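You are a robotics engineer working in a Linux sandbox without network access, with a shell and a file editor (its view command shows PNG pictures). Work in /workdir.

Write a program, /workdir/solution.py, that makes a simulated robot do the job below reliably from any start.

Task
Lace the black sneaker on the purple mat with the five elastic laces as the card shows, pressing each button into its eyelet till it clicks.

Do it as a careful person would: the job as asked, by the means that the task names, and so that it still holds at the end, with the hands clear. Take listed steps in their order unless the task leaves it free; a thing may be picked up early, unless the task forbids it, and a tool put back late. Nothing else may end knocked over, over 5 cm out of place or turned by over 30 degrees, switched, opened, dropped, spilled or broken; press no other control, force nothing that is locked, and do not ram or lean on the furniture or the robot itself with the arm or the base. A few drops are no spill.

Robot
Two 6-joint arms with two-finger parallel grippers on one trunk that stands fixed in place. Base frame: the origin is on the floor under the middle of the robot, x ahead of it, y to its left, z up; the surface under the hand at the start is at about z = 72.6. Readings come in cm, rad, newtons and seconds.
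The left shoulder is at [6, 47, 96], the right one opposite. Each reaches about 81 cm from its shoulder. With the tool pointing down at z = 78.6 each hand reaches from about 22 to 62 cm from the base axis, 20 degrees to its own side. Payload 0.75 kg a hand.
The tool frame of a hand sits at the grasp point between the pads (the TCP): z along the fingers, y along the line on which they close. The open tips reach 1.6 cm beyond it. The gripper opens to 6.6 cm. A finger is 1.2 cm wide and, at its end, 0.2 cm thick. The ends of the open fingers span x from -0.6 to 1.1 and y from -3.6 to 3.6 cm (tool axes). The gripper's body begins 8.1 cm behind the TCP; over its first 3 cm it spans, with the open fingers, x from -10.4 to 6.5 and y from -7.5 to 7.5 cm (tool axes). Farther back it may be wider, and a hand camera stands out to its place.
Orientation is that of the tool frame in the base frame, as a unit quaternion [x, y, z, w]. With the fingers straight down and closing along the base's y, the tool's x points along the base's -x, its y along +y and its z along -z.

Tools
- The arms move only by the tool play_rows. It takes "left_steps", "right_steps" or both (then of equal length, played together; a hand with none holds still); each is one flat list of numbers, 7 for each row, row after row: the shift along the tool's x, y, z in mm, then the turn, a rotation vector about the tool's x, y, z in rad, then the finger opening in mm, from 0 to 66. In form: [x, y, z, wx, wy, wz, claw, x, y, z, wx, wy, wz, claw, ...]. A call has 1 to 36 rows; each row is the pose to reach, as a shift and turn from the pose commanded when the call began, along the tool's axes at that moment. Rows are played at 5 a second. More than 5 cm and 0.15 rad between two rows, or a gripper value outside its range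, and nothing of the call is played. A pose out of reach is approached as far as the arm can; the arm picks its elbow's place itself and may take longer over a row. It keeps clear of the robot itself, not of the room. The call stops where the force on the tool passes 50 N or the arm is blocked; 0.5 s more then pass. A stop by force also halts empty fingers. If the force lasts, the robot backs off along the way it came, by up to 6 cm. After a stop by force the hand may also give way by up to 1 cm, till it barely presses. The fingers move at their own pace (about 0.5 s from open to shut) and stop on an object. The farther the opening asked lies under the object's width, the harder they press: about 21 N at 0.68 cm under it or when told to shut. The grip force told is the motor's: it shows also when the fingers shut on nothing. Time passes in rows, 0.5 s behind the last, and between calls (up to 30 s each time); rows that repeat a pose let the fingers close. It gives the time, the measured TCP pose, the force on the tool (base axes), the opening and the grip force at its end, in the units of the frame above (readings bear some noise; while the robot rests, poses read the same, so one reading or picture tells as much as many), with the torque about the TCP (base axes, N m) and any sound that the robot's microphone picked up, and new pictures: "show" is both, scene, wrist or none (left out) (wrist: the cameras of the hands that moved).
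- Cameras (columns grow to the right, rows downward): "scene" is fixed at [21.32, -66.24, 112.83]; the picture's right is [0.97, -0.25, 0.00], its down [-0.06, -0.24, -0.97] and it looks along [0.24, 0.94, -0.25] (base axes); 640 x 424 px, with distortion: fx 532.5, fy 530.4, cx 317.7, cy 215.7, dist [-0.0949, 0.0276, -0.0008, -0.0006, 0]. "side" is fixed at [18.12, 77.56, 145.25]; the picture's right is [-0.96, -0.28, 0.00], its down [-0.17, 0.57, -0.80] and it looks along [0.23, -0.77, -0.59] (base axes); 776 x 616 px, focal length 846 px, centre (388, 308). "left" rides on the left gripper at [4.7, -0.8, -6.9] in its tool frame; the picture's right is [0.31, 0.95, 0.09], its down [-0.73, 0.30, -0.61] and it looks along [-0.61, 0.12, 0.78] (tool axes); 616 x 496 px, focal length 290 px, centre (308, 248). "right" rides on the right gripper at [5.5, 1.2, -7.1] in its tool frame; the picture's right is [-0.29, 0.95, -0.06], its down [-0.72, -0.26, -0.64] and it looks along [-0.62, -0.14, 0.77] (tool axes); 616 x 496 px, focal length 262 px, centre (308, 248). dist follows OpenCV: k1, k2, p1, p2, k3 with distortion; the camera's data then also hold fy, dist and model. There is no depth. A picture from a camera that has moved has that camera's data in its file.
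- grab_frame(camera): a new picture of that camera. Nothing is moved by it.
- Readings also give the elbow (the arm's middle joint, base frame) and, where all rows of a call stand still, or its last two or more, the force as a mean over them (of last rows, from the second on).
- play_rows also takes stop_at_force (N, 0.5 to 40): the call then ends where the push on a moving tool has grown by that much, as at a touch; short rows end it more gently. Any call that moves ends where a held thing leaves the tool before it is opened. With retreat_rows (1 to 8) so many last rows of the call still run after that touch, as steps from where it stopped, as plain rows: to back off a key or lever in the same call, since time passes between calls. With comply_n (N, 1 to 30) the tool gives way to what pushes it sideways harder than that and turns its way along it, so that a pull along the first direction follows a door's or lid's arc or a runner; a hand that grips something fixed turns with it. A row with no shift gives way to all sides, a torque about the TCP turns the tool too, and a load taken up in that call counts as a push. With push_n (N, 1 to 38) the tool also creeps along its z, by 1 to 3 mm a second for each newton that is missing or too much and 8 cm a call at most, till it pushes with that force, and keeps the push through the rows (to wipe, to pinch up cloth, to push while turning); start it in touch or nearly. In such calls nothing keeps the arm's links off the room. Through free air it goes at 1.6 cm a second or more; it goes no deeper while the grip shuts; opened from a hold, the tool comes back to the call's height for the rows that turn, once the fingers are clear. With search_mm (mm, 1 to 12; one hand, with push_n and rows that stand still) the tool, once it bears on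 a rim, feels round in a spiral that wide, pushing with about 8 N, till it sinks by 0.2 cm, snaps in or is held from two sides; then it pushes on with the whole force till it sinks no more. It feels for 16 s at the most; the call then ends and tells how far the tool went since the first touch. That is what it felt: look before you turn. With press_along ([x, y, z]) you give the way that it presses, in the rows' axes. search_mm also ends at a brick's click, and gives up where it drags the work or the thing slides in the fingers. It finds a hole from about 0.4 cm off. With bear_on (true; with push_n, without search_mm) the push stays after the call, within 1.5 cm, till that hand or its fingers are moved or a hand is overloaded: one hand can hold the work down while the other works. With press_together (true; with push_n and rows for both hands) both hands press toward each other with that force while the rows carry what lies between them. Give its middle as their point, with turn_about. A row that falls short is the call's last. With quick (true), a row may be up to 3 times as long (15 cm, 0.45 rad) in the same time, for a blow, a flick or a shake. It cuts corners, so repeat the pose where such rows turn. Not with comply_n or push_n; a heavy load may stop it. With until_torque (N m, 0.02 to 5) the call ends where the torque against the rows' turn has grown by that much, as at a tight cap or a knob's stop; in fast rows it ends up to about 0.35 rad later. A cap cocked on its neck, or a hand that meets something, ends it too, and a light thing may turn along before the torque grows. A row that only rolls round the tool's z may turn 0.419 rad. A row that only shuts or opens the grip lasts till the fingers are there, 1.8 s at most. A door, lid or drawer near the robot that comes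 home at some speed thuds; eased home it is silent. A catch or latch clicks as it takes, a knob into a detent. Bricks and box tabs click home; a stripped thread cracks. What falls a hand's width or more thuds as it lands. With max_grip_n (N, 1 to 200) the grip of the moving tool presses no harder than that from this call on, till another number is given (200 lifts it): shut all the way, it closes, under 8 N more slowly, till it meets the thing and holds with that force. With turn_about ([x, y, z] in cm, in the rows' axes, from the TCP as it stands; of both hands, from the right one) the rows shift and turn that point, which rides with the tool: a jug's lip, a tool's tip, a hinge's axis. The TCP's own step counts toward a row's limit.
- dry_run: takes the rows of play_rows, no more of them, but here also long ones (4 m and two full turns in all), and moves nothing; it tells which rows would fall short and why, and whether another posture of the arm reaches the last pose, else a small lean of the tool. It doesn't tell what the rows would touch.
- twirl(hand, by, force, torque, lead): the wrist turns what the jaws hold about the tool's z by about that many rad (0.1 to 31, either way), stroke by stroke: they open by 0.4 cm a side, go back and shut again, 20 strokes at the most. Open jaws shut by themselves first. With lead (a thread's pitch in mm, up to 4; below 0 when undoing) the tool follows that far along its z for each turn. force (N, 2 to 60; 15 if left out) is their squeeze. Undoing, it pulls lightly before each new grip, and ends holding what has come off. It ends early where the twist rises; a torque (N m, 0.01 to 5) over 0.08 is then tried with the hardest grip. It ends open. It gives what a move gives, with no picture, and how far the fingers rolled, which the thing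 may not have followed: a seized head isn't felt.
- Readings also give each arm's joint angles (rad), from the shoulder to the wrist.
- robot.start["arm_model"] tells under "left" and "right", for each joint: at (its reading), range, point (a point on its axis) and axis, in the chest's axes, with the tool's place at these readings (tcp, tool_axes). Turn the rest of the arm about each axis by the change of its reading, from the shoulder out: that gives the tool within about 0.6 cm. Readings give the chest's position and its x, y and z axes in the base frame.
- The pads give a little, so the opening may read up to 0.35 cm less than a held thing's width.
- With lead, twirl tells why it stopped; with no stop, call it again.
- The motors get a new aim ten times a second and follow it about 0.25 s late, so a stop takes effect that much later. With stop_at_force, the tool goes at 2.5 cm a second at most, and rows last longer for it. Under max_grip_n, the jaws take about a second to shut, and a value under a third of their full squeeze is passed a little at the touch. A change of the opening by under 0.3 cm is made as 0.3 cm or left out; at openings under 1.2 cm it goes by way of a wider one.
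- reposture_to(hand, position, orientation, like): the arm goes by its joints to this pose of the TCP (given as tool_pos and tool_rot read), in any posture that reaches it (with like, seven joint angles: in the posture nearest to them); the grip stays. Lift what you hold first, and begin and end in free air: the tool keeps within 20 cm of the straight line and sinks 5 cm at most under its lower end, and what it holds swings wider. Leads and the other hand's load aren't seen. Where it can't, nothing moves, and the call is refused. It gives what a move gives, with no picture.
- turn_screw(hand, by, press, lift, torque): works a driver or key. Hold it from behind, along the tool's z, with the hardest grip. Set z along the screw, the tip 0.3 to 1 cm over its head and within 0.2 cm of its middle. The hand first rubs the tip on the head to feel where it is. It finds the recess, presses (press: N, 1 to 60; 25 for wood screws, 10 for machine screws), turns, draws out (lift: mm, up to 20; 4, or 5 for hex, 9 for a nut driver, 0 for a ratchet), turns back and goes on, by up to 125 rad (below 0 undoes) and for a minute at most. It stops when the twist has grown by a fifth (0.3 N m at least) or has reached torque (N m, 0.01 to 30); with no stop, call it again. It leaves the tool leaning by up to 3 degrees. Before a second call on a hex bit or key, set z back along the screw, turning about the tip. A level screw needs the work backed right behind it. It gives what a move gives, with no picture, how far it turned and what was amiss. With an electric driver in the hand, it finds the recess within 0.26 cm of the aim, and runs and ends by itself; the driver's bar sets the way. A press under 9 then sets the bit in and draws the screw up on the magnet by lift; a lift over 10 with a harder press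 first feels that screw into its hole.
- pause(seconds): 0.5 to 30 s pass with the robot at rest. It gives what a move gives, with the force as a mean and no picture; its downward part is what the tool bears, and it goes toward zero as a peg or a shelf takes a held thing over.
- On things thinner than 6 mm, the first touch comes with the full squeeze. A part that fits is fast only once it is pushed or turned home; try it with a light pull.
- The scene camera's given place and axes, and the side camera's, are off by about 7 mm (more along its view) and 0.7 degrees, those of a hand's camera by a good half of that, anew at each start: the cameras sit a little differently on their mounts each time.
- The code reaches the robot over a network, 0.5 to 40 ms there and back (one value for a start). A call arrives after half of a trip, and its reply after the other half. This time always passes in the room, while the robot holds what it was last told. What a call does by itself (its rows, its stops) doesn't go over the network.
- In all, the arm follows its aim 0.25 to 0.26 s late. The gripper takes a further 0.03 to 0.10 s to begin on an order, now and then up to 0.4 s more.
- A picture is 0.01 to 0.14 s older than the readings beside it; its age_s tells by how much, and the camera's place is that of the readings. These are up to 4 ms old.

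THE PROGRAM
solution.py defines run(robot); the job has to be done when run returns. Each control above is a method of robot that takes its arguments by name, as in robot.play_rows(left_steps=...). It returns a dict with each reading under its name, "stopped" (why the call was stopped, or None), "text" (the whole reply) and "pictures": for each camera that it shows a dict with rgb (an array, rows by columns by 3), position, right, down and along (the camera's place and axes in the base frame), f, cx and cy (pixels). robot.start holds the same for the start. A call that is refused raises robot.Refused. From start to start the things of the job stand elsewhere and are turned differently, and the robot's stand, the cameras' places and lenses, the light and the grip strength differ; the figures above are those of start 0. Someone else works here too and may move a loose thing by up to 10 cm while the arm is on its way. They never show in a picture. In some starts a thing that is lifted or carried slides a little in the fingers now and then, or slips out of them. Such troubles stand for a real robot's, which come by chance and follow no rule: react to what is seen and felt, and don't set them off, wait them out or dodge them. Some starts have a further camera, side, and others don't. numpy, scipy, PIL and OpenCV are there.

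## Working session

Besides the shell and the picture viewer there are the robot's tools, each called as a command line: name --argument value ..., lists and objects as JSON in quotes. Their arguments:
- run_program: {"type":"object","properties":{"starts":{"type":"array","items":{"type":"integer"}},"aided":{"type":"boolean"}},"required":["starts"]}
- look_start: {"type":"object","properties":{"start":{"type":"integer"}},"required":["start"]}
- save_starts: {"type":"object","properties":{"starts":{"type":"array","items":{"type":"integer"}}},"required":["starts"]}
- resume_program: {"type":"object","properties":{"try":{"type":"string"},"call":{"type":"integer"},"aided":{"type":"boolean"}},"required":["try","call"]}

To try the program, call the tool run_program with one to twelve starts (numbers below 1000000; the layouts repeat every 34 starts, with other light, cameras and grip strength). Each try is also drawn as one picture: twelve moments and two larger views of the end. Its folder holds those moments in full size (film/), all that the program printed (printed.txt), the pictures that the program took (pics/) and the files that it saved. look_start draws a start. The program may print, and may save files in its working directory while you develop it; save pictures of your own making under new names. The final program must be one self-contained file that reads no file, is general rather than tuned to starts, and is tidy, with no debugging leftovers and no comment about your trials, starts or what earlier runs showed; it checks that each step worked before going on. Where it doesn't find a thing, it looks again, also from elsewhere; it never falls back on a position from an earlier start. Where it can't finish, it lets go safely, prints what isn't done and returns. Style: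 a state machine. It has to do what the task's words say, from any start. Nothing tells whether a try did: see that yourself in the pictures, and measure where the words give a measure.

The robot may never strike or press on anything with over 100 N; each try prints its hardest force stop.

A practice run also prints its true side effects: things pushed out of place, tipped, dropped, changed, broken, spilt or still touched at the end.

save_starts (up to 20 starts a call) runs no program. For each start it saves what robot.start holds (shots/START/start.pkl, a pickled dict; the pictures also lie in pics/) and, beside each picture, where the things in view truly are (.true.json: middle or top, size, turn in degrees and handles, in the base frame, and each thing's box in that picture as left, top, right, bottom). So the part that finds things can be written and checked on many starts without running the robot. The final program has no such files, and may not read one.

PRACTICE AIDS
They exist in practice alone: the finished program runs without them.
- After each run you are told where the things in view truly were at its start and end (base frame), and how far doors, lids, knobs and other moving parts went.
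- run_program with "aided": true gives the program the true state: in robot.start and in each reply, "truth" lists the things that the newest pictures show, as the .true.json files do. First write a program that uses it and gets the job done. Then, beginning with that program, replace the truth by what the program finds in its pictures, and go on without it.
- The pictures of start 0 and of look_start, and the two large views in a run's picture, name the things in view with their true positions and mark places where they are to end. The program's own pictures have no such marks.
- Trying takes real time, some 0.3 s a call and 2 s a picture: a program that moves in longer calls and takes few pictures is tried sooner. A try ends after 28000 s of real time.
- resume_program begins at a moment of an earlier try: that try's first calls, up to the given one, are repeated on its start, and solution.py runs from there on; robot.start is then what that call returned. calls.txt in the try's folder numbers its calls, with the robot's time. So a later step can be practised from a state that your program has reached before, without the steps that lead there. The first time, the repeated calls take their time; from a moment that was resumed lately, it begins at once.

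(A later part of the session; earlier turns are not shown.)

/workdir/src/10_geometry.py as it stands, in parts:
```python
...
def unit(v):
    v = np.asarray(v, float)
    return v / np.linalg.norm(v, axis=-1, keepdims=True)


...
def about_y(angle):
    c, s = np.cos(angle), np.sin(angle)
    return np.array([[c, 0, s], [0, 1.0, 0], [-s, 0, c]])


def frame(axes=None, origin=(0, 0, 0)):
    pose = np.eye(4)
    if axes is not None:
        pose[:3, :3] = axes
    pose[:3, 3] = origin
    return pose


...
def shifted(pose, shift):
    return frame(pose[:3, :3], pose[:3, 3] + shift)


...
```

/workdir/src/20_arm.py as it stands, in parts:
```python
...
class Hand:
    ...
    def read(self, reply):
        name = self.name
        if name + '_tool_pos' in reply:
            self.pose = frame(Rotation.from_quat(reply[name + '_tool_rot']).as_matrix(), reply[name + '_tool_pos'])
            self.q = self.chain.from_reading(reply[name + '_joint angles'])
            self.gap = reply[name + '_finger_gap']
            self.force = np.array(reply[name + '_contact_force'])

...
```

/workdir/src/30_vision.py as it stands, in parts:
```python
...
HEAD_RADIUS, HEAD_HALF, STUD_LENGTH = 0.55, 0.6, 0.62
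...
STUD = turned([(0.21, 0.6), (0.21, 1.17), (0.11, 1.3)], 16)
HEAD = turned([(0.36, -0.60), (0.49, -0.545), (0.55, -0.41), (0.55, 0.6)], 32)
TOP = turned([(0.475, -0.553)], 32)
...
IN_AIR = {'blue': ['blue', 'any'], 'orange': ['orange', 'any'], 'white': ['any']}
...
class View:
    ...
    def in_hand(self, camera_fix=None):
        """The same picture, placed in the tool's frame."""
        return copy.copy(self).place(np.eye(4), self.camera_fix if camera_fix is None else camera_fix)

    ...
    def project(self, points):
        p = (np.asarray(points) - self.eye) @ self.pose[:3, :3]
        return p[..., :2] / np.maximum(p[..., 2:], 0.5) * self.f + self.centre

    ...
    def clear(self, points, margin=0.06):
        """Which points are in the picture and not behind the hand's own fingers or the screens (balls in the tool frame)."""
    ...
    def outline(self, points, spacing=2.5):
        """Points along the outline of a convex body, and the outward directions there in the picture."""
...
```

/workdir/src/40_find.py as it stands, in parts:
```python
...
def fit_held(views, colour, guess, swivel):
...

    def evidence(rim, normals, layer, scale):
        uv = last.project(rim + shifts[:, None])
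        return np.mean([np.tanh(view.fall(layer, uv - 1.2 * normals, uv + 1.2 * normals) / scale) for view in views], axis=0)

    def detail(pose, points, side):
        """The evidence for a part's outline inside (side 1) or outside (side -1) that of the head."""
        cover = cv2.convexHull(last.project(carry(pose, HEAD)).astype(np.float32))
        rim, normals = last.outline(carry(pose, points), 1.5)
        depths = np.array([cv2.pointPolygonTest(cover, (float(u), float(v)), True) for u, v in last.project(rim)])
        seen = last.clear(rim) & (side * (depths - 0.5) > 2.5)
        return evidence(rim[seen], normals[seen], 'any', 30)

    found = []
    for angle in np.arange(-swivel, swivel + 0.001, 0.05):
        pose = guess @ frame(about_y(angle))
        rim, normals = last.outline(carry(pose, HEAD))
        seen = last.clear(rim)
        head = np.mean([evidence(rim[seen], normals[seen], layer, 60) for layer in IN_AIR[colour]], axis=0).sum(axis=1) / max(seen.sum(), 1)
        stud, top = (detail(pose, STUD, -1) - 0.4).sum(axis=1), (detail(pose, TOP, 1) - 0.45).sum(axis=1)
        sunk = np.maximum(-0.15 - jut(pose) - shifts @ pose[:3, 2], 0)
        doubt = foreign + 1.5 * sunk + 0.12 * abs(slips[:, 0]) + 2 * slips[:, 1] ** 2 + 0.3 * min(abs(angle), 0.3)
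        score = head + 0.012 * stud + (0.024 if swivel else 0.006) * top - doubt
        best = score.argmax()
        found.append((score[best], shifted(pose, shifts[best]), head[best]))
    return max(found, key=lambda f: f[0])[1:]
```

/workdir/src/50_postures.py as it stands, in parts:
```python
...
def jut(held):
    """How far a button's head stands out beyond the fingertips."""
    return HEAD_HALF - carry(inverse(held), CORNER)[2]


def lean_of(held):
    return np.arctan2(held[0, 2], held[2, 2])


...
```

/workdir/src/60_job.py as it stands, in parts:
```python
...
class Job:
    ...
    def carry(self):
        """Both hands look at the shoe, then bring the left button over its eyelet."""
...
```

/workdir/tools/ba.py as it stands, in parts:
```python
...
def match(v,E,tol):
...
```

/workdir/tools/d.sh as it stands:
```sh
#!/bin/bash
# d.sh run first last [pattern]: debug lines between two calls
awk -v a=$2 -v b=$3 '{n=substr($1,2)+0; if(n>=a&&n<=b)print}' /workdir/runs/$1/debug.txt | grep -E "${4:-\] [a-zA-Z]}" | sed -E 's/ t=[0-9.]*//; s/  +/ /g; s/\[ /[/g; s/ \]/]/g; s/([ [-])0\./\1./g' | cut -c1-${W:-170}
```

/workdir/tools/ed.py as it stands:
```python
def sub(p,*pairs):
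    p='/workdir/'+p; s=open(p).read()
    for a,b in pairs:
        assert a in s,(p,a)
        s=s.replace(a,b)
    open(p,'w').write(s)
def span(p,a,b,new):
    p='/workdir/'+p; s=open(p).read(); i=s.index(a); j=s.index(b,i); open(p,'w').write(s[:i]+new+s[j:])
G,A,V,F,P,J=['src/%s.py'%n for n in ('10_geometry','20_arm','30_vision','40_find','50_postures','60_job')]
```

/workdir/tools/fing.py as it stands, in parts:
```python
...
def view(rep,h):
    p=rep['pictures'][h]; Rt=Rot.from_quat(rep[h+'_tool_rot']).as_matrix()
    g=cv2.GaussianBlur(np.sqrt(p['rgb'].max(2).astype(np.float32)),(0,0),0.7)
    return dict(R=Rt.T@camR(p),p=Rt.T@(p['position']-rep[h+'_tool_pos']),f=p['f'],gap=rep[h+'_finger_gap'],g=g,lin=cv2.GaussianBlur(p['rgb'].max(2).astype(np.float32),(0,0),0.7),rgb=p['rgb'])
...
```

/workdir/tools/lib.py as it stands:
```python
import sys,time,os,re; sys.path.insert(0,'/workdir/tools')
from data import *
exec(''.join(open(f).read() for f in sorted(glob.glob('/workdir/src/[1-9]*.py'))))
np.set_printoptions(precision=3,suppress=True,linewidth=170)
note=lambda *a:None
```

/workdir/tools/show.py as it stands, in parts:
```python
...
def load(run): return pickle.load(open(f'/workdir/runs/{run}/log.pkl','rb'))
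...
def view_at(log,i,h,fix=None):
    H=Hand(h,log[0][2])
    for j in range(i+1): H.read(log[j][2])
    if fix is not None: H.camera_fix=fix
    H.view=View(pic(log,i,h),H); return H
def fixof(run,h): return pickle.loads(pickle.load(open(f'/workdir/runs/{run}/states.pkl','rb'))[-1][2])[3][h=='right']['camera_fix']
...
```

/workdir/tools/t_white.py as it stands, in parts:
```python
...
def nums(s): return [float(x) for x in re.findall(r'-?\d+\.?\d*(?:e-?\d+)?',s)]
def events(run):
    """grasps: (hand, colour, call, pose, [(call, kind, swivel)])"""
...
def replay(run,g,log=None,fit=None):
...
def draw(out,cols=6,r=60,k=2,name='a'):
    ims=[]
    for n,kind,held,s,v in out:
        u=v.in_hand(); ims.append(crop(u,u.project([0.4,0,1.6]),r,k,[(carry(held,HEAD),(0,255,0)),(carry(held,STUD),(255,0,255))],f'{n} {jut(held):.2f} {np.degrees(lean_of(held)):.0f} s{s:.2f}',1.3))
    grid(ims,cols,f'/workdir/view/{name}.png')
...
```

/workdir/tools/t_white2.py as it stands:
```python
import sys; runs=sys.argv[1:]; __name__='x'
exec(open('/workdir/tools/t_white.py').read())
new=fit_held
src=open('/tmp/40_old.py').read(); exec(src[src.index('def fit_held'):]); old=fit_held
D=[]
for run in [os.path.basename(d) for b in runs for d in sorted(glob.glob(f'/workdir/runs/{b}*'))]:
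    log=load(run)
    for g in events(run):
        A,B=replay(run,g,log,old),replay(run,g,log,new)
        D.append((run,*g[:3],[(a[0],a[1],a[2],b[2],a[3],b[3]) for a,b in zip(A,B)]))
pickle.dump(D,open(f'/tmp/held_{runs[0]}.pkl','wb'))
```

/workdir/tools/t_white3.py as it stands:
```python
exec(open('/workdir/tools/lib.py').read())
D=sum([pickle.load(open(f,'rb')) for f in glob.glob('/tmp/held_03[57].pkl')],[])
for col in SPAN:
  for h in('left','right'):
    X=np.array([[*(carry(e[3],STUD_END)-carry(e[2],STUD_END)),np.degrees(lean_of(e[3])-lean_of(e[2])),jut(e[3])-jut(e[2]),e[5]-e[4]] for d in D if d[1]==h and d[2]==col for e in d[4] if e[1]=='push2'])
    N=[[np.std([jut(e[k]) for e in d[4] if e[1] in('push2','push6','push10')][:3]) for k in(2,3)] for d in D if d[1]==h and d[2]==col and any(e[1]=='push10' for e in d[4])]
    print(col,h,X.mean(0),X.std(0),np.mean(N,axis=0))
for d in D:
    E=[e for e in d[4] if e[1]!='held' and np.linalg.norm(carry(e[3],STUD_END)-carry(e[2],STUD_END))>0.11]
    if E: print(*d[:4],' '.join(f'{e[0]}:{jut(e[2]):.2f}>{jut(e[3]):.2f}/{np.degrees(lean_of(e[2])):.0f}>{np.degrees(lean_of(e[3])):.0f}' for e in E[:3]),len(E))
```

View /workdir/view/a.png

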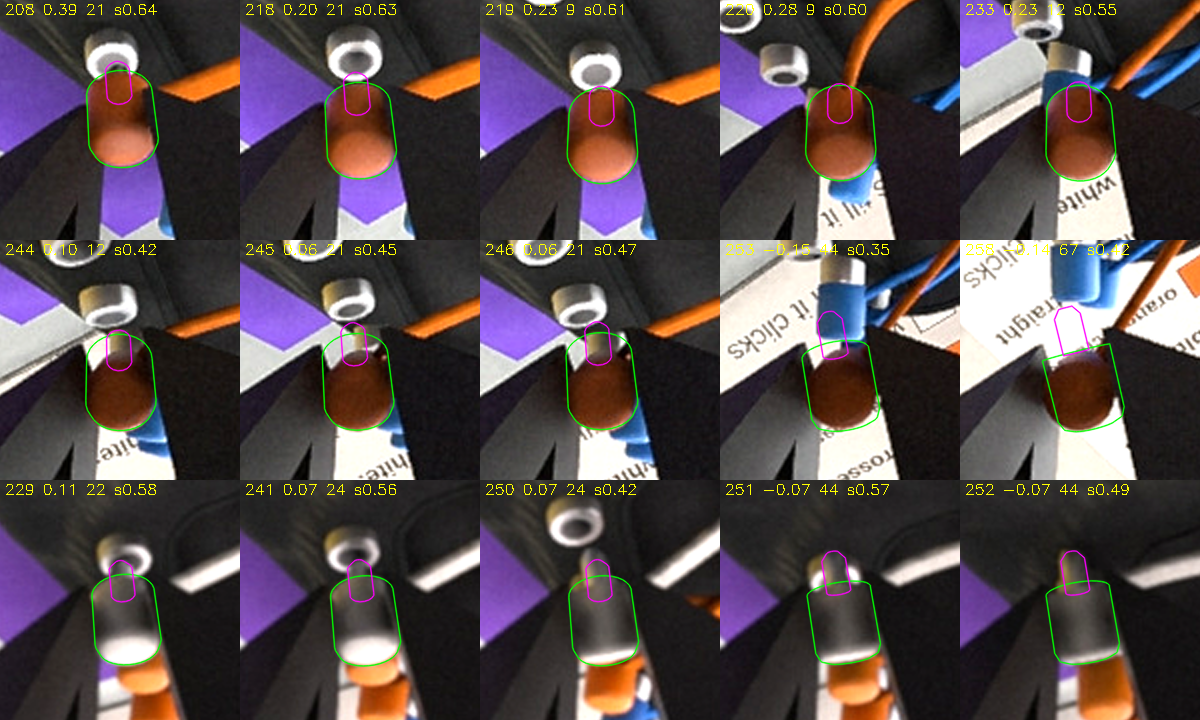

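```bash
cd /workdir && cat > /tmp/t.py <<'E'
__name__='x'
exec(open('/workdir/tools/t_white.py').read())
O=[]
for run,n0 in (('033_start118',184),('033_start121',188),('032_start148',198),('032_start141',304)):
    g=[g for g in events(run) if g[2]==n0][0]; o=replay(run,g); k=[i for i,x in enumerate(o) if x[1]=='push2'][0]; O+=o[k-5:k]
draw(O,5)
E
python3 /tmp/t.py
```

```text
(no output)
```

View /workdir/view/a.png

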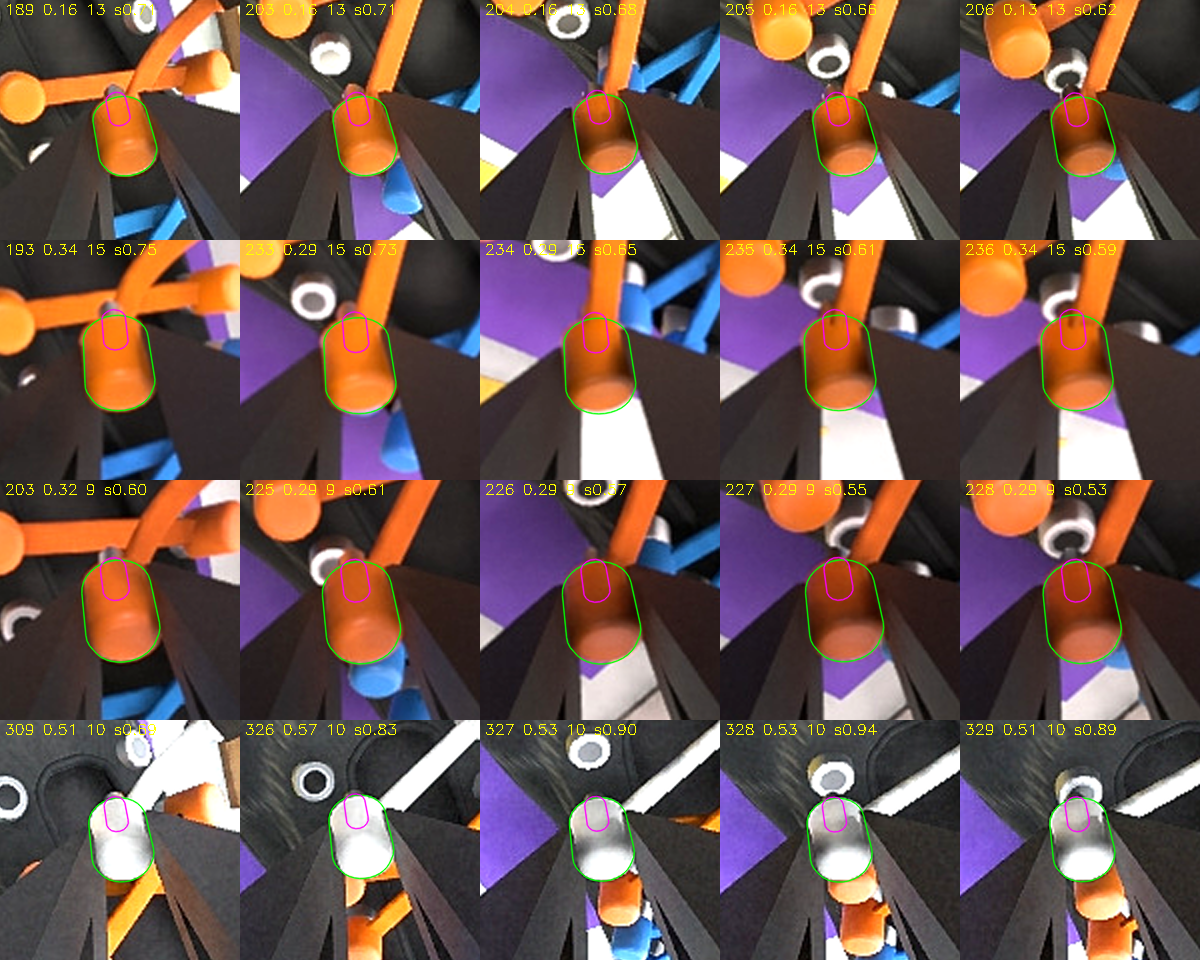

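```bash
cd /workdir && cat > tools/t_feat.py <<'E'
import sys; runs=sys.argv[1:]; __name__='x'
exec(open('/workdir/tools/t_white.py').read())
LE=np.radians(np.arange(-6,61,3))
def feats(views,colour,guess):
    views=[v.in_hand() for v in views]; last=views[-1]; last.gap,last.screens=2*HEAD_RADIUS,[]
    way=unit(unit(np.cross([0,1,0],guess[:3,3]-last.eye))+guess[:3,2])
    slips=np.array(list(itertools.product(np.arange(-0.2,0.201,0.025),np.arange(-0.07,0.08,0.035))))
    shifts=slips[:,:1]*way+(slips[:,1:]-guess[1,3])*[0,1,0]
    def fall(rim,normals,layer,w=1.2):
        uv=last.project(rim+shifts[:,None]); return np.array([v.fall(layer,uv-w*normals,uv+w*normals) for v in views])
    R=[]
    for a in LE:
        pose=frame(about_y(a),guess[:3,3])
        rim,normals=last.outline(carry(pose,HEAD)); seen=last.clear(rim)
        head=np.mean([np.tanh(fall(rim[seen],normals[seen],l)/60).mean(0) for l in IN_AIR[colour]],axis=0).sum(1)/max(seen.sum(),1)
        cover=cv2.convexHull(last.project(carry(pose,HEAD)).astype(np.float32)); F=[head-0.12*abs(slips[:,0])-2*slips[:,1]**2]
        for pts,side in((STUD,-1),(TOP,1)):
            rim,normals=last.outline(carry(pose,pts),1.5)
            d=np.array([cv2.pointPolygonTest(cover,(float(u),float(v)),True) for u,v in last.project(rim)])
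            seen=last.clear(rim)&(side*(d-0.5)>2.5); f=fall(rim[seen],normals[seen],'any')
            F+=[0*head+seen.sum(),np.tanh(f/30).mean(0).sum(1),np.tanh(f/30).min(0).sum(1) if side<0 else np.tanh(f/60).mean(0).sum(1)]
        R.append(F)
    return np.array(R,np.float32)
special={('037_start219',185):(219,235,11),('035_start208',208):(251,252,45),('033_start124',228):(242,256,42)}
out=[]
for run in [os.path.basename(d) for b in runs for d in sorted(glob.glob(f'/workdir/runs/{b}*'))]:
    log=load(run); L={}
    for l in open(f'/workdir/runs/{run}/debug.txt'):
        m=re.match(r'\[(\d+) t=[\d.]+\] +held (\w+) (.*)',l)
        if m: v=nums(m[3]); L[int(m[1]),m[2]]=frame(about_y(np.radians(v[4])),v[1:4])
    for h,colour,n0,_,ev in events(run):
        H=[e[0] for e in ev if e[1]=='held'][1:]; sp=special.get((run,n0))
        if not sp and (sum(e[1]=='push2' for e in ev)!=1): continue
        fix=fixof(run,h); V={n:view_at(log,n,h,fix).view for n in H}
        for i,n in enumerate(H):
            if i==0 or sp and not sp[0]<=n<=sp[1]: continue
            C=[c for c in H[max(0,i-2):i+1] if not sp or c>=sp[0]-1]
            out.append((run,n,h,colour,sp[2] if sp else np.degrees(lean_of(L[H[-1],h])),bool(sp),len(H)-1-i,feats([V[c] for c in C],colour,L[n,h])))
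pickle.dump(out,open(f'/tmp/feat_{runs[0]}.pkl','wb'))
E
(timeout 560 python3 tools/t_feat.py 035 032 &  timeout 560 python3 tools/t_feat.py 037 033; wait); ls -la /tmp/feat*
```

```text
-rw-r--r-- 1 agent agent 57343711 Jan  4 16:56 /tmp/feat_035.pkl
-rw-r--r-- 1 agent agent 57398498 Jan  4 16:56 /tmp/feat_037.pkl
```

```bash
cd /workdir && cat > tools/t_feat2.py <<'E'
import pickle,numpy as np,itertools
D=pickle.load(open('/tmp/feat_035.pkl','rb'))+pickle.load(open('/tmp/feat_037.pkl','rb')); LE=np.arange(-6,61,3)
F=np.array([d[-1] for d in D]); lab=np.array([d[4] for d in D]); sp=np.array([d[5] for d in D]); print(F.shape,sp.sum())
head,ns,smean,smin,nt,t30,t60=np.moveaxis(F,2,0)
def judge(S,pr=0.3):
    S=S.max(-1); r=[]
    for off in(0,-12,12):
        a=np.radians(LE-(lab[:,None]+off)); s=S-pr*np.minimum(abs(a),0.3)-9*(abs(a)>0.42); e=LE[s.argmax(1)]-lab
        r+=[np.abs(e).mean(),100*np.mean(abs(e)>8) if off==0 else 100*np.mean(abs(e)>16)]
    a=np.radians(LE-24); e=LE[(S[sp]-pr*np.minimum(abs(a),0.3)-9*(abs(a)>0.42)).argmax(1)]-lab[sp]
    return np.array(r),e
np.set_printoptions(precision=2,suppress=True,linewidth=200)
print('old',*judge(head+0.02*(smean-0.35*ns)))
print('new',*judge(head+0.012*(smean-0.4*ns)+0.024*(t30-0.45*nt)))
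R=[]
for (sn,s,bs),ws,(tn,t),wt in itertools.product([('mean',smean,0.3),('mean',smean,0.4),('min',smin,0.15),('min',smin,0.25),('min',smin,0.33)],(0.012,0.02,0.03),[('30',t30),('60',t60)],(0.3,0.5,0.8)):
    r,e=judge(head+ws*(s-bs*ns)+wt*(t+0.4*np.maximum(10-nt,0))/np.maximum(nt,10)); R.append((r.sum()+0.2*abs(e).mean(),sn,bs,ws,tn,wt,r,e))
for r in sorted(R,key=lambda r:r[0])[:14]: print('%.1f'%r[0],*r[1:])
E
python3 tools/t_feat2.py
```

```text
(2093, 23, 7, 85) 15
old [0.77 0.38 2.19 0.1  5.07 0.24] [-21. -33.  34.  10.  13.  13.  13.  13.   3.   3.   3.   3.   3.   3.   0.]
new [0.99 0.24 2.84 0.   2.23 0.  ] [-42. -24.  -2.   1.   1.   1.   1.   1.   0.   0.  -3.   0.  -3.  -3.   0.]
6.1 min 0.25 0.02 30 0.5 [1.09 0.24 2.18 0.   2.   0.1 ] [ -3. -21.  -2.   1.   1.   1.   1.   1.   3.   0.   0.   0.  -3.   3.   0.]
6.4 min 0.25 0.02 30 0.3 [0.95 0.   2.05 0.   2.05 0.  ] [-24. -21.   4.   1.   1.   1.  37.   1.   3.   0.   0.   0.  -3.   3.   0.]
6.4 min 0.33 0.02 60 0.5 [1.02 0.05 2.26 0.   1.89 0.  ] [-36. -39.   1.   1.   1.   1.   1.   1.   3.   0.   0.   0.   0.   3.   0.]
6.5 min 0.33 0.02 30 0.3 [0.93 0.1  2.41 0.05 1.96 0.  ] [-24. -36.   4.   1.   1.   1.   1.   1.   3.   0.   0.   0.  -3.   3.   0.]
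6.5 min 0.33 0.03 30 0.5 [1.09 0.24 2.   0.05 1.86 0.1 ] [-36. -39.  -2.   1.   1.   1.   1.   1.   3.   0.   0.   0.  -3.   3.   0.]
6.6 min 0.25 0.02 60 0.5 [1.06 0.   1.97 0.   1.97 0.  ] [-27. -39.   4.   1.   1.   1.  37.   1.   3.   0.   0.   0.   0.   3.   0.]
6.6 min 0.33 0.02 60 0.3 [0.92 0.05 2.36 0.05 1.97 0.  ] [-27. -39.   4.   1.   1.   1.  13.   1.   3.   0.   0.   0.   0.   3.   0.]
6.6 min 0.15 0.02 30 0.5 [1.13 0.1  1.95 0.   2.11 0.24] [ -3. -21.   4.   1.   1.   1.  37.   1.   3.   3.   0.   0.   3.   3.   3.]
6.7 min 0.33 0.03 60 0.5 [1.08 0.14 1.92 0.1  1.84 0.05] [-36. -39.  34.   1.   1.   1.   1.   1.   3.   0.   0.   0.   0.   3.   0.]
6.8 mean 0.4 0.02 30 0.3 [0.95 0.   1.82 0.05 2.26 0.  ] [-24. -27.   7.   1.   1.   1.  37.  13.   3.   3.   3.   0.   3.   3.   0.]
6.8 min 0.25 0.03 30 0.5 [1.12 0.14 1.77 0.05 1.94 0.14] [-36. -36.  34.   1.   1.   1.   1.   1.   3.   0.   0.   0.   0.   3.   3.]
6.9 min 0.25 0.012 30 0.3 [0.88 0.   2.82 0.   2.27 0.  ] [-24. -21.   1.   1.   1.   1.   1.   1.   3.   3.   3.   0.  -3.   3.   0.]
6.9 min 0.33 0.03 30 0.3 [1.   0.14 2.07 0.1  1.93 0.05] [-36. -36.  34.   1.   1.   1.   1.   1.   3.   0.   0.   0.  -3.   3.   0.]
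6.9 min 0.33 0.02 30 0.5 [1.05 0.33 2.42 0.   1.99 0.  ] [-42. -24.  -2.   1.   1.   1.   1.   1.   3.   0.   0.   0.  -3.   3.   0.]
```

```bash
cd /workdir && cat > /tmp/e.py <<'E'
exec(open('/workdir/tools/ed.py').read())
s=open('/workdir/'+F).read(); i=s.index("    def evidence(rim, normals, layer, scale):")
open('/workdir/'+F,'w').write(s[:i]+'''    def evidence(rim, normals, layer, scale):
        uv = last.project(rim + shifts[:, None])
        return np.tanh([view.fall(layer, uv - 1.2 * normals, uv + 1.2 * normals) / scale for view in views])

    def detail(pose, points, side, scale):
        """The evidence for a part's outline inside (side 1) or outside (side -1) that of the head."""
        cover = cv2.convexHull(last.project(carry(pose, HEAD)).astype(np.float32))
        rim, normals = last.outline(carry(pose, points), 1.5)
        depths = np.array([cv2.pointPolygonTest(cover, (float(u), float(v)), True) for u, v in last.project(rim)])
        seen = last.clear(rim) & (side * (depths - 0.5) > 2.5)
        return evidence(rim[seen], normals[seen], 'any', scale)

    found = []
    for angle in np.arange(-swivel, swivel + 0.001, 0.05):
        pose = guess @ frame(about_y(angle))
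        rim, normals = last.outline(carry(pose, HEAD))
        seen = last.clear(rim)
        head = np.mean([evidence(rim[seen], normals[seen], layer, 60) for layer in IN_AIR[colour]], axis=(0, 1)).sum(axis=1) / max(seen.sum(), 1)
        stud, top = detail(pose, STUD, -1, 30).min(axis=0) - 0.28, detail(pose, TOP, 1, 38).mean(axis=0) - 0.4
        details = 0.02 * stud.sum(axis=1) + (0.5 if swivel else 0.15) * top.sum(axis=1) / max(top.shape[1], 10)
        sunk = np.maximum(-0.2 - jut(pose) - shifts @ pose[:3, 2], 0)
        doubt = foreign + sunk + 0.12 * abs(slips[:, 0]) + 2 * slips[:, 1] ** 2 + 0.3 * min(abs(angle), 0.3)
        score = head + details - doubt
        best = score.argmax()
        found.append((score[best], shifted(pose, shifts[best]), head[best]))
    return max(found, key=lambda f: f[0])[1:]


''')
E
python3 /tmp/e.py; python3 tools/t_white.py 037_start219:185:208,218,219,220,233,244,245,246,253,258 035_start208:208:229,241,250,251,252; (timeout 540 python3 tools/t_white2.py 035 032 &  timeout 540 python3 tools/t_white2.py 037 033; wait); python3 tools/t_white3.py
```

```text
white left [-0.001  0.001 -0.009  0.251 -0.01   0.002] [0.057 0.017 0.038 1.881 0.051 0.024] [0.012 0.012]
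white right [-0.008  0.002 -0.004 -0.216 -0.004 -0.001] [0.051 0.008 0.025 2.144 0.03  0.012] [0.017 0.012]
orange left [ 0.     0.002  0.     0.    -0.     0.001] [0.039 0.013 0.025 2.16  0.018 0.017] [0.014 0.014]
orange right [-0.009  0.001 -0.    -0.3   -0.003 -0.004] [0.065 0.016 0.039 3.557 0.023 0.018] [0.013 0.013]
blue left [ 0.013 -0.    -0.01   0.811 -0.006  0.003] [0.037 0.017 0.021 1.958 0.015 0.017] [0.013 0.012]
blue right [ 0.008 -0.    -0.004  0.433 -0.002  0.001] [0.035 0.013 0.024 1.992 0.016 0.018] [0.011 0.01 ]
037_start217 left orange 189 217:0.34>0.40/27>19 218:0.34>0.37/27>19 219:0.34>0.37/27>19 6
037_start219 right blue 20 69:-0.25>-0.31/22>28 70:-0.27>-0.31/22>28 71:-0.25>-0.31/22>28 26
037_start219 right orange 185 238:0.08>0.26/44>12 239:0.08>0.26/44>12 240:0.00>0.23/44>12 5
037_start220 right orange 200 224:0.18>0.14/21>27 225:0.15>0.14/21>27 226:0.13>0.12/21>27 5
037_start222 left blue 11 31:0.33>0.29/21>27 32:0.30>0.27/21>27 33:0.30>0.27/21>27 3
037_start223 right blue 112 174:-0.30>-0.11/30>30 1
037_start223 left orange 250 281:0.06>0.24/25>27 1
037_start223 left white 309 335:0.03>-0.34/34>31 340:0.03>-0.34/34>31 341:0.06>-0.34/34>31 12
033_start118 right blue 20 39:0.19>0.17/21>26 40:0.17>0.14/21>26 41:0.19>0.14/21>26 7
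033_start120 right blue 69 97:0.09>0.14/38>30 98:0.14>0.16/38>30 99:0.14>0.16/38>30 3
033_start121 left blue 59 93:0.30>0.27/21>27 94:0.30>0.25/21>27 95:0.27>0.22/21>27 4
033_start121 left orange 165 203:0.25>0.30/30>24 204:0.25>0.30/30>24 211:0.28>0.33/30>24 6
033_start121 left white 251 271:0.37>0.36/27>33 272:0.35>0.31/27>33 273:0.37>0.33/27>33 4
033_start123 right blue 90 129:-0.02>0.03/39>39 1
033_start123 right white 269 312:0.57>0.18/30>30 313:0.59>0.18/30>30 314:0.52>0.18/30>30 3
033_start171 left blue 66 87:0.49>0.49/23>28 88:0.51>0.49/23>28 89:0.51>0.49/23>28 4
033_start171 right white 218 246:0.33>0.38/15>6 247:0.33>0.38/15>6 248:0.24>0.27/15>6 8
035_start208 left orange 106 126:0.35>0.31/20>26 127:0.35>0.34/20>26 128:0.35>0.31/20>26 4
035_start208 right white 208 248:0.24>0.04/27>24 1
032_start115 left blue 70 93:0.34>0.38/31>25 94:0.34>0.36/31>25 95:0.34>0.38/31>25 5
032_start137 left orange 109 132:0.22>0.25/33>27 133:0.22>0.25/33>27 134:0.18>0.23/33>27 7
032_start139 right orange 139 164:0.26>0.29/24>18 165:0.29>0.29/24>18 166:0.29>0.31/24>18 5
```

```bash
cd /workdir && W=140 tools/d.sh 037_start214 224 256 'identify|follow|SETB|carry'; W=140 tools/d.sh 037_start220 245 268 'identify|follow|SETB|carry';  W=140 tools/d.sh 037_start219 39 63 'push|lift|touch|SETB|held'
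```

```text
[227] STATE carry
[228] identify left 4 [-.01 .04 -.04 . . .] [0, 1, 2, 3, 4, 5, 6, 7, 8] [] 3.589 5.81
[228] identify right 4 [2.06 -.35 .75 -.03 .01 -.04] [7, 8, 9] [] 1.104 1.033
[228] identify right 13 [2.44 -.42 1.05 -.01 .04 -.28] [8] [7, 9] -.069 .031
[229] identify left 4 [-.01 .08 . . . .] [0, 1, 2, 3, 4, 5, 6, 7, 8, 9] [] 4.536 6.42
[229] identify right 4 [2.18 .08 .96 -.02 -.04 -.06] [1, 9] [] .365 .193
[229] identify right 13 [2.18 .08 .96 -.02 -.04 -.06] [1, 9] [] .521 .335
[230] identify left 4 [.43 -.14 .2 .01 . .] [1, 2, 3, 4, 7, 8, 9] [] 2.927 4.432
[230] identify right 4 [1.56 1.5 -.44 -.03 -.05 -.04] [2, 3, 4] [] .673 .546
[230] identify right 13 [1.84 6.24 -.24 -.09 -. -.14] [7] [8] -.086 .175
[231] identify left 4 [-.94 -.23 -.5 -.03 .01 -.01] [0, 1, 2, 3, 4, 6, 7, 8, 9] [] 3.758 4.666
[231] identify right 4 [2.36 1.31 1.74 -.06 -.04 .15] [0, 2] [1] .248 .678
[231] identify right 13 [1.78 .18 1.1 -.04 .03 -.02] [] [0, 1] -.548 .369
[232] identify left 4 [.75 -.01 .34 .03 -. .01] [2, 3, 4, 8, 9] [] 1.932 1.558
[232] identify right 4 [1.2 1.37 1.04 .02 -.05 -.01] [0, 1, 5, 6, 7] [] 2.283 2.436
[233] identify left 4 [-.13 .27 .06 -.01 -.01 -.] [1, 2, 3, 5, 6] [8] 2.038 4.635
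[233] identify right 4 [.27 -.95 -.64 -.05 .04 -.] [5] [] .348 .729
[233] identify right 13 [1.52 -.04 .45 -.11 -.05 .07] [] [7, 8] -.647 .374
[234] identify left 4 [.07 -.04 -.01 -. -.01 -.] [1, 2, 3, 4, 5, 6, 7, 8] [9] 2.651 4.486
[234] identify right 4 [.19 -.14 -1.61 -.05 .04 .08] [5] [] .122 .393
[234] identify right 13 [1.8 .44 -.42 .02 .06 -.05] [] [9] -.566 .14
[235] identify left 4 [.04 -.28 -.21 -.01 .01 -.01] [2, 3, 4, 8, 9] [] 2.098 2.363
[235] identify right 4 [-.1 .24 .2 -.02 .01 .] [0, 1, 3, 4, 5, 6] [] 2.387 2.982
[235] SETBACK the eyelets are not in sight
[237] STATE carry
[238] identify left 4 [.04 .32 .26 .01 -.01 .01] [0, 1, 6, 7, 8] [3, 9] 1.153 3.485
[238] identify left 13 [.04 .32 .26 .01 -.01 .01] [0, 1, 6, 7, 8] [3, 9] 1.158 3.348
[238] identify right 4 [.22 -1.39 -.77 -.07 .02 -.04] [1, 5] [] .673 .663
[238] identify right 13 [1.99 -.04 1.11 -.14 .02 .03] [] [8] -.413 .033
[239] identify left 4 [.05 .37 .24 .01 -.01 .01] [0, 1, 2, 3, 5, 6, 7, 8, 9] [] 3.097 4.822
[239] identify right 4 [-.13 -.83 -.32 -.02 .04 .] [1, 2] [] .481 .323
[239] identify right 13 [1.6 -1.22 .56 -.07 .03 -.06] [1] [] .261 .318
[240] identify left 4 [.34 -.06 .18 .01 . .] [1, 2, 3, 4, 7, 8, 9] [] 2.603 2.586
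[240] identify right 4 [-.55 -.17 -.98 .01 .01 .01] [0, 1, 5, 6] [] 1.767 1.941
[241] identify left 4 [-.34 .04 -.08 -.01 -.01 .] [0, 1, 2, 5, 6] [3, 7, 8, 9] .24 2.934
[241] identify left 13 [-.34 .04 -.08 -.01 -.01 .] [0, 1, 2, 5, 6] [3, 7, 8, 9] .246 2.881
[241] identify right 4 [1.06 -1.53 -1.5 -.1 .05 -.1] [5] [1, 2] -.235 .276
[241] identify right 13 [2.12 .48 .21 -.05 . -.] [] [8, 9] -.578 .041
[242] identify left 4 [-.81 -.2 -.32 -.03 .01 -.01] [0, 1, 2, 3, 4, 6, 7, 8, 9] [] 4.009 5.614
[242] identify right 4 [.97 -.74 .96 -.06 .02 -.03] [6, 7, 8] [] .918 1.051
[242] identify right 13 [.97 -.74 .96 -.06 .02 -.03] [6, 7, 8] [] .988 1.054
[243] identify left 4 [.25 -.1 -.02 .03 .01 .01] [3, 4, 8, 9] [] 1.726 1.435
[243] identify right 4 [.73 -.11 .83 . -.02 -.01] [0, 1, 2, 5, 6, 7, 8] [] 2.666 3.31
[244] identify left 4 [.22 .37 .21 -.01 -.03 -.] [0, 1, 6, 7] [3, 9] .991 3.616
[244] identify left 13 [.22 .37 .21 -.01 -.03 -.] [0, 1, 6, 7] [3, 9] .997 3.295
[244] identify right 4 [.32 -1.27 -1.04 -.08 -.02 -.07] [1, 5] [2] .458 .75
[244] identify right 13 [1.75 -.56 -.07 -.11 .03 .01] [] [] -.031 .248
[245] identify left 4 [.21 .29 .16 -.01 -.02 -.] [0, 1, 2, 3, 5, 6, 7, 8] [4] 2.392 4.394
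[245] identify right 4 [.04 -.73 -.36 -.02 .01 -.02] [0, 2, 5, 6] [] 2.196 1.972
[246] follow left [-.05 .08 -.05 . . -.] [1, 4, 5] [7, 8, 9] .271 3.112
[246] follow right [-.14 .16 .12 -.01 .02 .01] [] [0, 1, 5, 7, 8, 9] -1.505 .247
[246] SETBACK the shoe is not where it was
[248] STATE carry
[249] identify left 4 [-.2 -.12 -.05 -.01 -. -.] [0, 1, 2, 3, 4, 5, 6, 7, 8, 9] [] 3.577 5.734
[249] identify right 4 [.34 -.02 .24 .01 -. .] [0, 1, 2, 5, 7] [] 1.822 2.064
[250] follow left [.07 .1 .04 . -.01 .01] [0, 1, 2, 4, 5, 6] [] 2.447 4.796
[250] follow right [-.02 -.3 -.09 -.01 .02 -.] [1, 5, 6, 7, 8] [] 1.593 2.676
[251] follow left [. .11 -.02 -.02 -. -.02] [0, 2, 4, 5] [6] 1.293 3.177
[251] follow right [.03 -.19 -.13 . -. -.] [1, 6, 7, 8] [0] 1.708 3.008
[251] carry [. -2. 6.5] [-1.23 .77 1.28 .72 .9 -1.73] [.65 .59 1.59 .78 1.02 .18] 1.964
[248] STATE carry
[249] identify left 4 [.19 .15 .13 .01 -.01 .01] [0, 1, 2, 5, 6, 7, 8] [4] 2.116 3.785
[249] identify right 4 [1.67 -.06 -.73 -.05 -. -.14] [5, 6] [] .489 .331
[249] identify right 13 [1.67 -.06 -.73 -.05 -. -.14] [5, 6] [] .587 .864
[250] identify left 4 [.22 .02 .06 . -. .] [0, 1, 2, 3, 4, 5, 6, 7, 8, 9] [] 3.899 5.249
[250] identify right 4 [1.5 1.1 -.07 .01 .02 -.15] [3, 4] [] .423 .198
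[250] identify right 13 [-.34 -.13 -.67 -.04 . .01] [] [] -.206 .058
[251] identify left 4 [.15 -.04 -.09 -. .01 -.] [1, 2, 3, 4, 6, 7, 8, 9] [] 3.04 3.35
[251] identify right 4 [1.65 1.44 -.34 . . -.03] [5] [] .399 .857
[251] identify right 13 [1.72 -.07 .34 -.01 .01 -.01] [] [5] -.125 .821
[252] identify left 4 [-.06 .05 .14 -.03 . -.01] [1, 2, 3, 4, 6, 7, 8, 9] [] 3.005 4.279
[252] identify right 4 [2.05 1.74 -.98 -.04 .03 -.05] [5, 6] [] .546 .163
[252] identify right 13 [1.69 1.05 .84 -.02 .02 -.02] [5, 6] [] .59 1.19
[253] identify left 4 [-.21 .13 -.06 .03 .02 .03] [4] [] .361 .51
[253] identify left 13 [-.21 .13 -.06 .03 .02 .03] [4] [] .362 .376
[253] identify right 4 [1.95 1.28 .46 .07 -.06 -.03] [0, 1, 2, 5, 6, 7, 8] [] 2.977 4.44
[254] identify left 4 [-.14 -.04 -.11 .01 -.01 .] [1, 2, 3, 4, 6, 7, 8, 9] [] 2.662 4.27
[254] identify right 4 [-.12 -.79 .16 -.02 -.02 -.02] [0, 5, 6] [] 1.521 1.488
[254] identify right 13 [-.12 -.79 .16 -.02 -.02 -.02] [0, 5, 6] [] 1.552 1.518
[255] identify left 4 [.31 .22 -.06 .02 .01 .02] [3, 4, 9] [] 1.304 1.051
[255] identify left 13 [.33 .22 -.07 .02 .01 .02] [3, 4, 9] [] 1.306 .954
[255] identify right 4 [.25 .27 .58 -.01 -.02 -.01] [0, 1, 5, 6, 7] [] 2.332 2.446
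[256] identify left 4 [.11 -.02 .12 -. -. .] [0, 1, 2, 3, 4, 5, 6, 7, 8, 9] [] 3.262 4.749
[256] identify right 4 [-.16 -2.26 .34 -.03 .08 -.24] [5] [] .274 .15
[256] identify right 13 [1.58 -.17 .49 -.07 .11 -.01] [] [] -.184 .4
[256] SETBACK the eyelets are not in sight
[258] STATE carry
[259] identify left 4 [-.18 -.01 -.03 .01 -.01 .01] [0, 1, 2, 3, 5, 6, 7, 8] [] 2.906 4.764
[259] identify right 4 [-.41 -1.17 -.46 -.01 -.01 -.01] [0, 2, 5, 6] [] 1.619 1.812
[260] follow left [-.13 .03 -.09 -. . -.01] [0, 1, 2, 4, 5, 6, 7] [8] 1.512 4.001
[260] follow right [-.13 -.24 -.14 . .02 -.] [0, 1, 5, 6, 9] [] 2.103 3.152
[261] follow left [.06 . -.05 -.02 -. -.02] [1, 5] [3, 7] .254 2.372
[261] follow right [-.09 -.2 .07 -.02 .02 .] [0, 1, 5] [] 1.387 2.799
[261] carry [. . 4.] [-1.19 .84 1.12 .68 .83 -1.32] [.5 .71 1.46 .87 1.21 -.17] 2.564
[39] touch [.24 -.02] [.4 -.15 -.19]
[40] touch [-.01 -.03] [.18 -.18 -.22]
[41] push2 [.07 -.08 -.03] [-5.6 -5.6 4.4] .214 .619
[42] push6 [.05 -.02 .16] [-4.7 -6.9 7.9] .214 .621
[43] push10 [.04 -.04 .26] [-4.9 -6.4 14.1] .19 .616
[44] push14 [.04 -. .34] [-5.5 -7.2 15.2] .214 .602
[45] push18 [.05 . .39] [-9.2 -10.9 17.1] .19 .606
[46] push22 [.03 -.01 .55] [-8.4 -11.1 18.7] .071 .599
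[47] push26 [.14 -.19 .8] [-9.6 -12.1 25.4] -.287 .528
[48] lift 1 -.056 [10.5 9.1 -7.5]
[49] lift 2.5 -.088 [10.4 9.9 -7.5]
[50] lift 4 -.088 [8.8 8.2 -10.3]
[51] lift 5 -.07 [9.8 8.2 -11.6]
[52] push2 [.03 .15 .4] [-6.9 -6.8 11.1] -.263 .45
[53] push6 [.02 .15 .42] [-11.2 -11.9 12.2] -.263 .505
[54] push10 [.01 .18 .44] [-9.1 -12.3 16.3] -.239 .489
[55] push14 [.02 .11 .4] [-12.4 -16. 20.4] -.263 .532
[56] push18 [.01 .13 .42] [-12.5 -16.4 23.4] -.287 .476
[57] push22 [. .15 .44] [-14.4 -18.7 24.7] -.263 .477
[58] push26 [.02 .13 .45] [-10.4 -17.4 25.4] -.287 .47
[59] push30 [.02 .07 .44] [-9.6 -14.2 26.1] -.311 .472
[60] push34 [. .12 .46] [-11.1 -17. 32.5] -.287 .471
[61] push38 [.01 .15 .49] [-10.2 -18.9 33.4] -.287 .455
[62] SETBACK stopped in row 4 (right hand): the force on the tool passed its limit at 50 N (the readings are from after the stop); the comma
```

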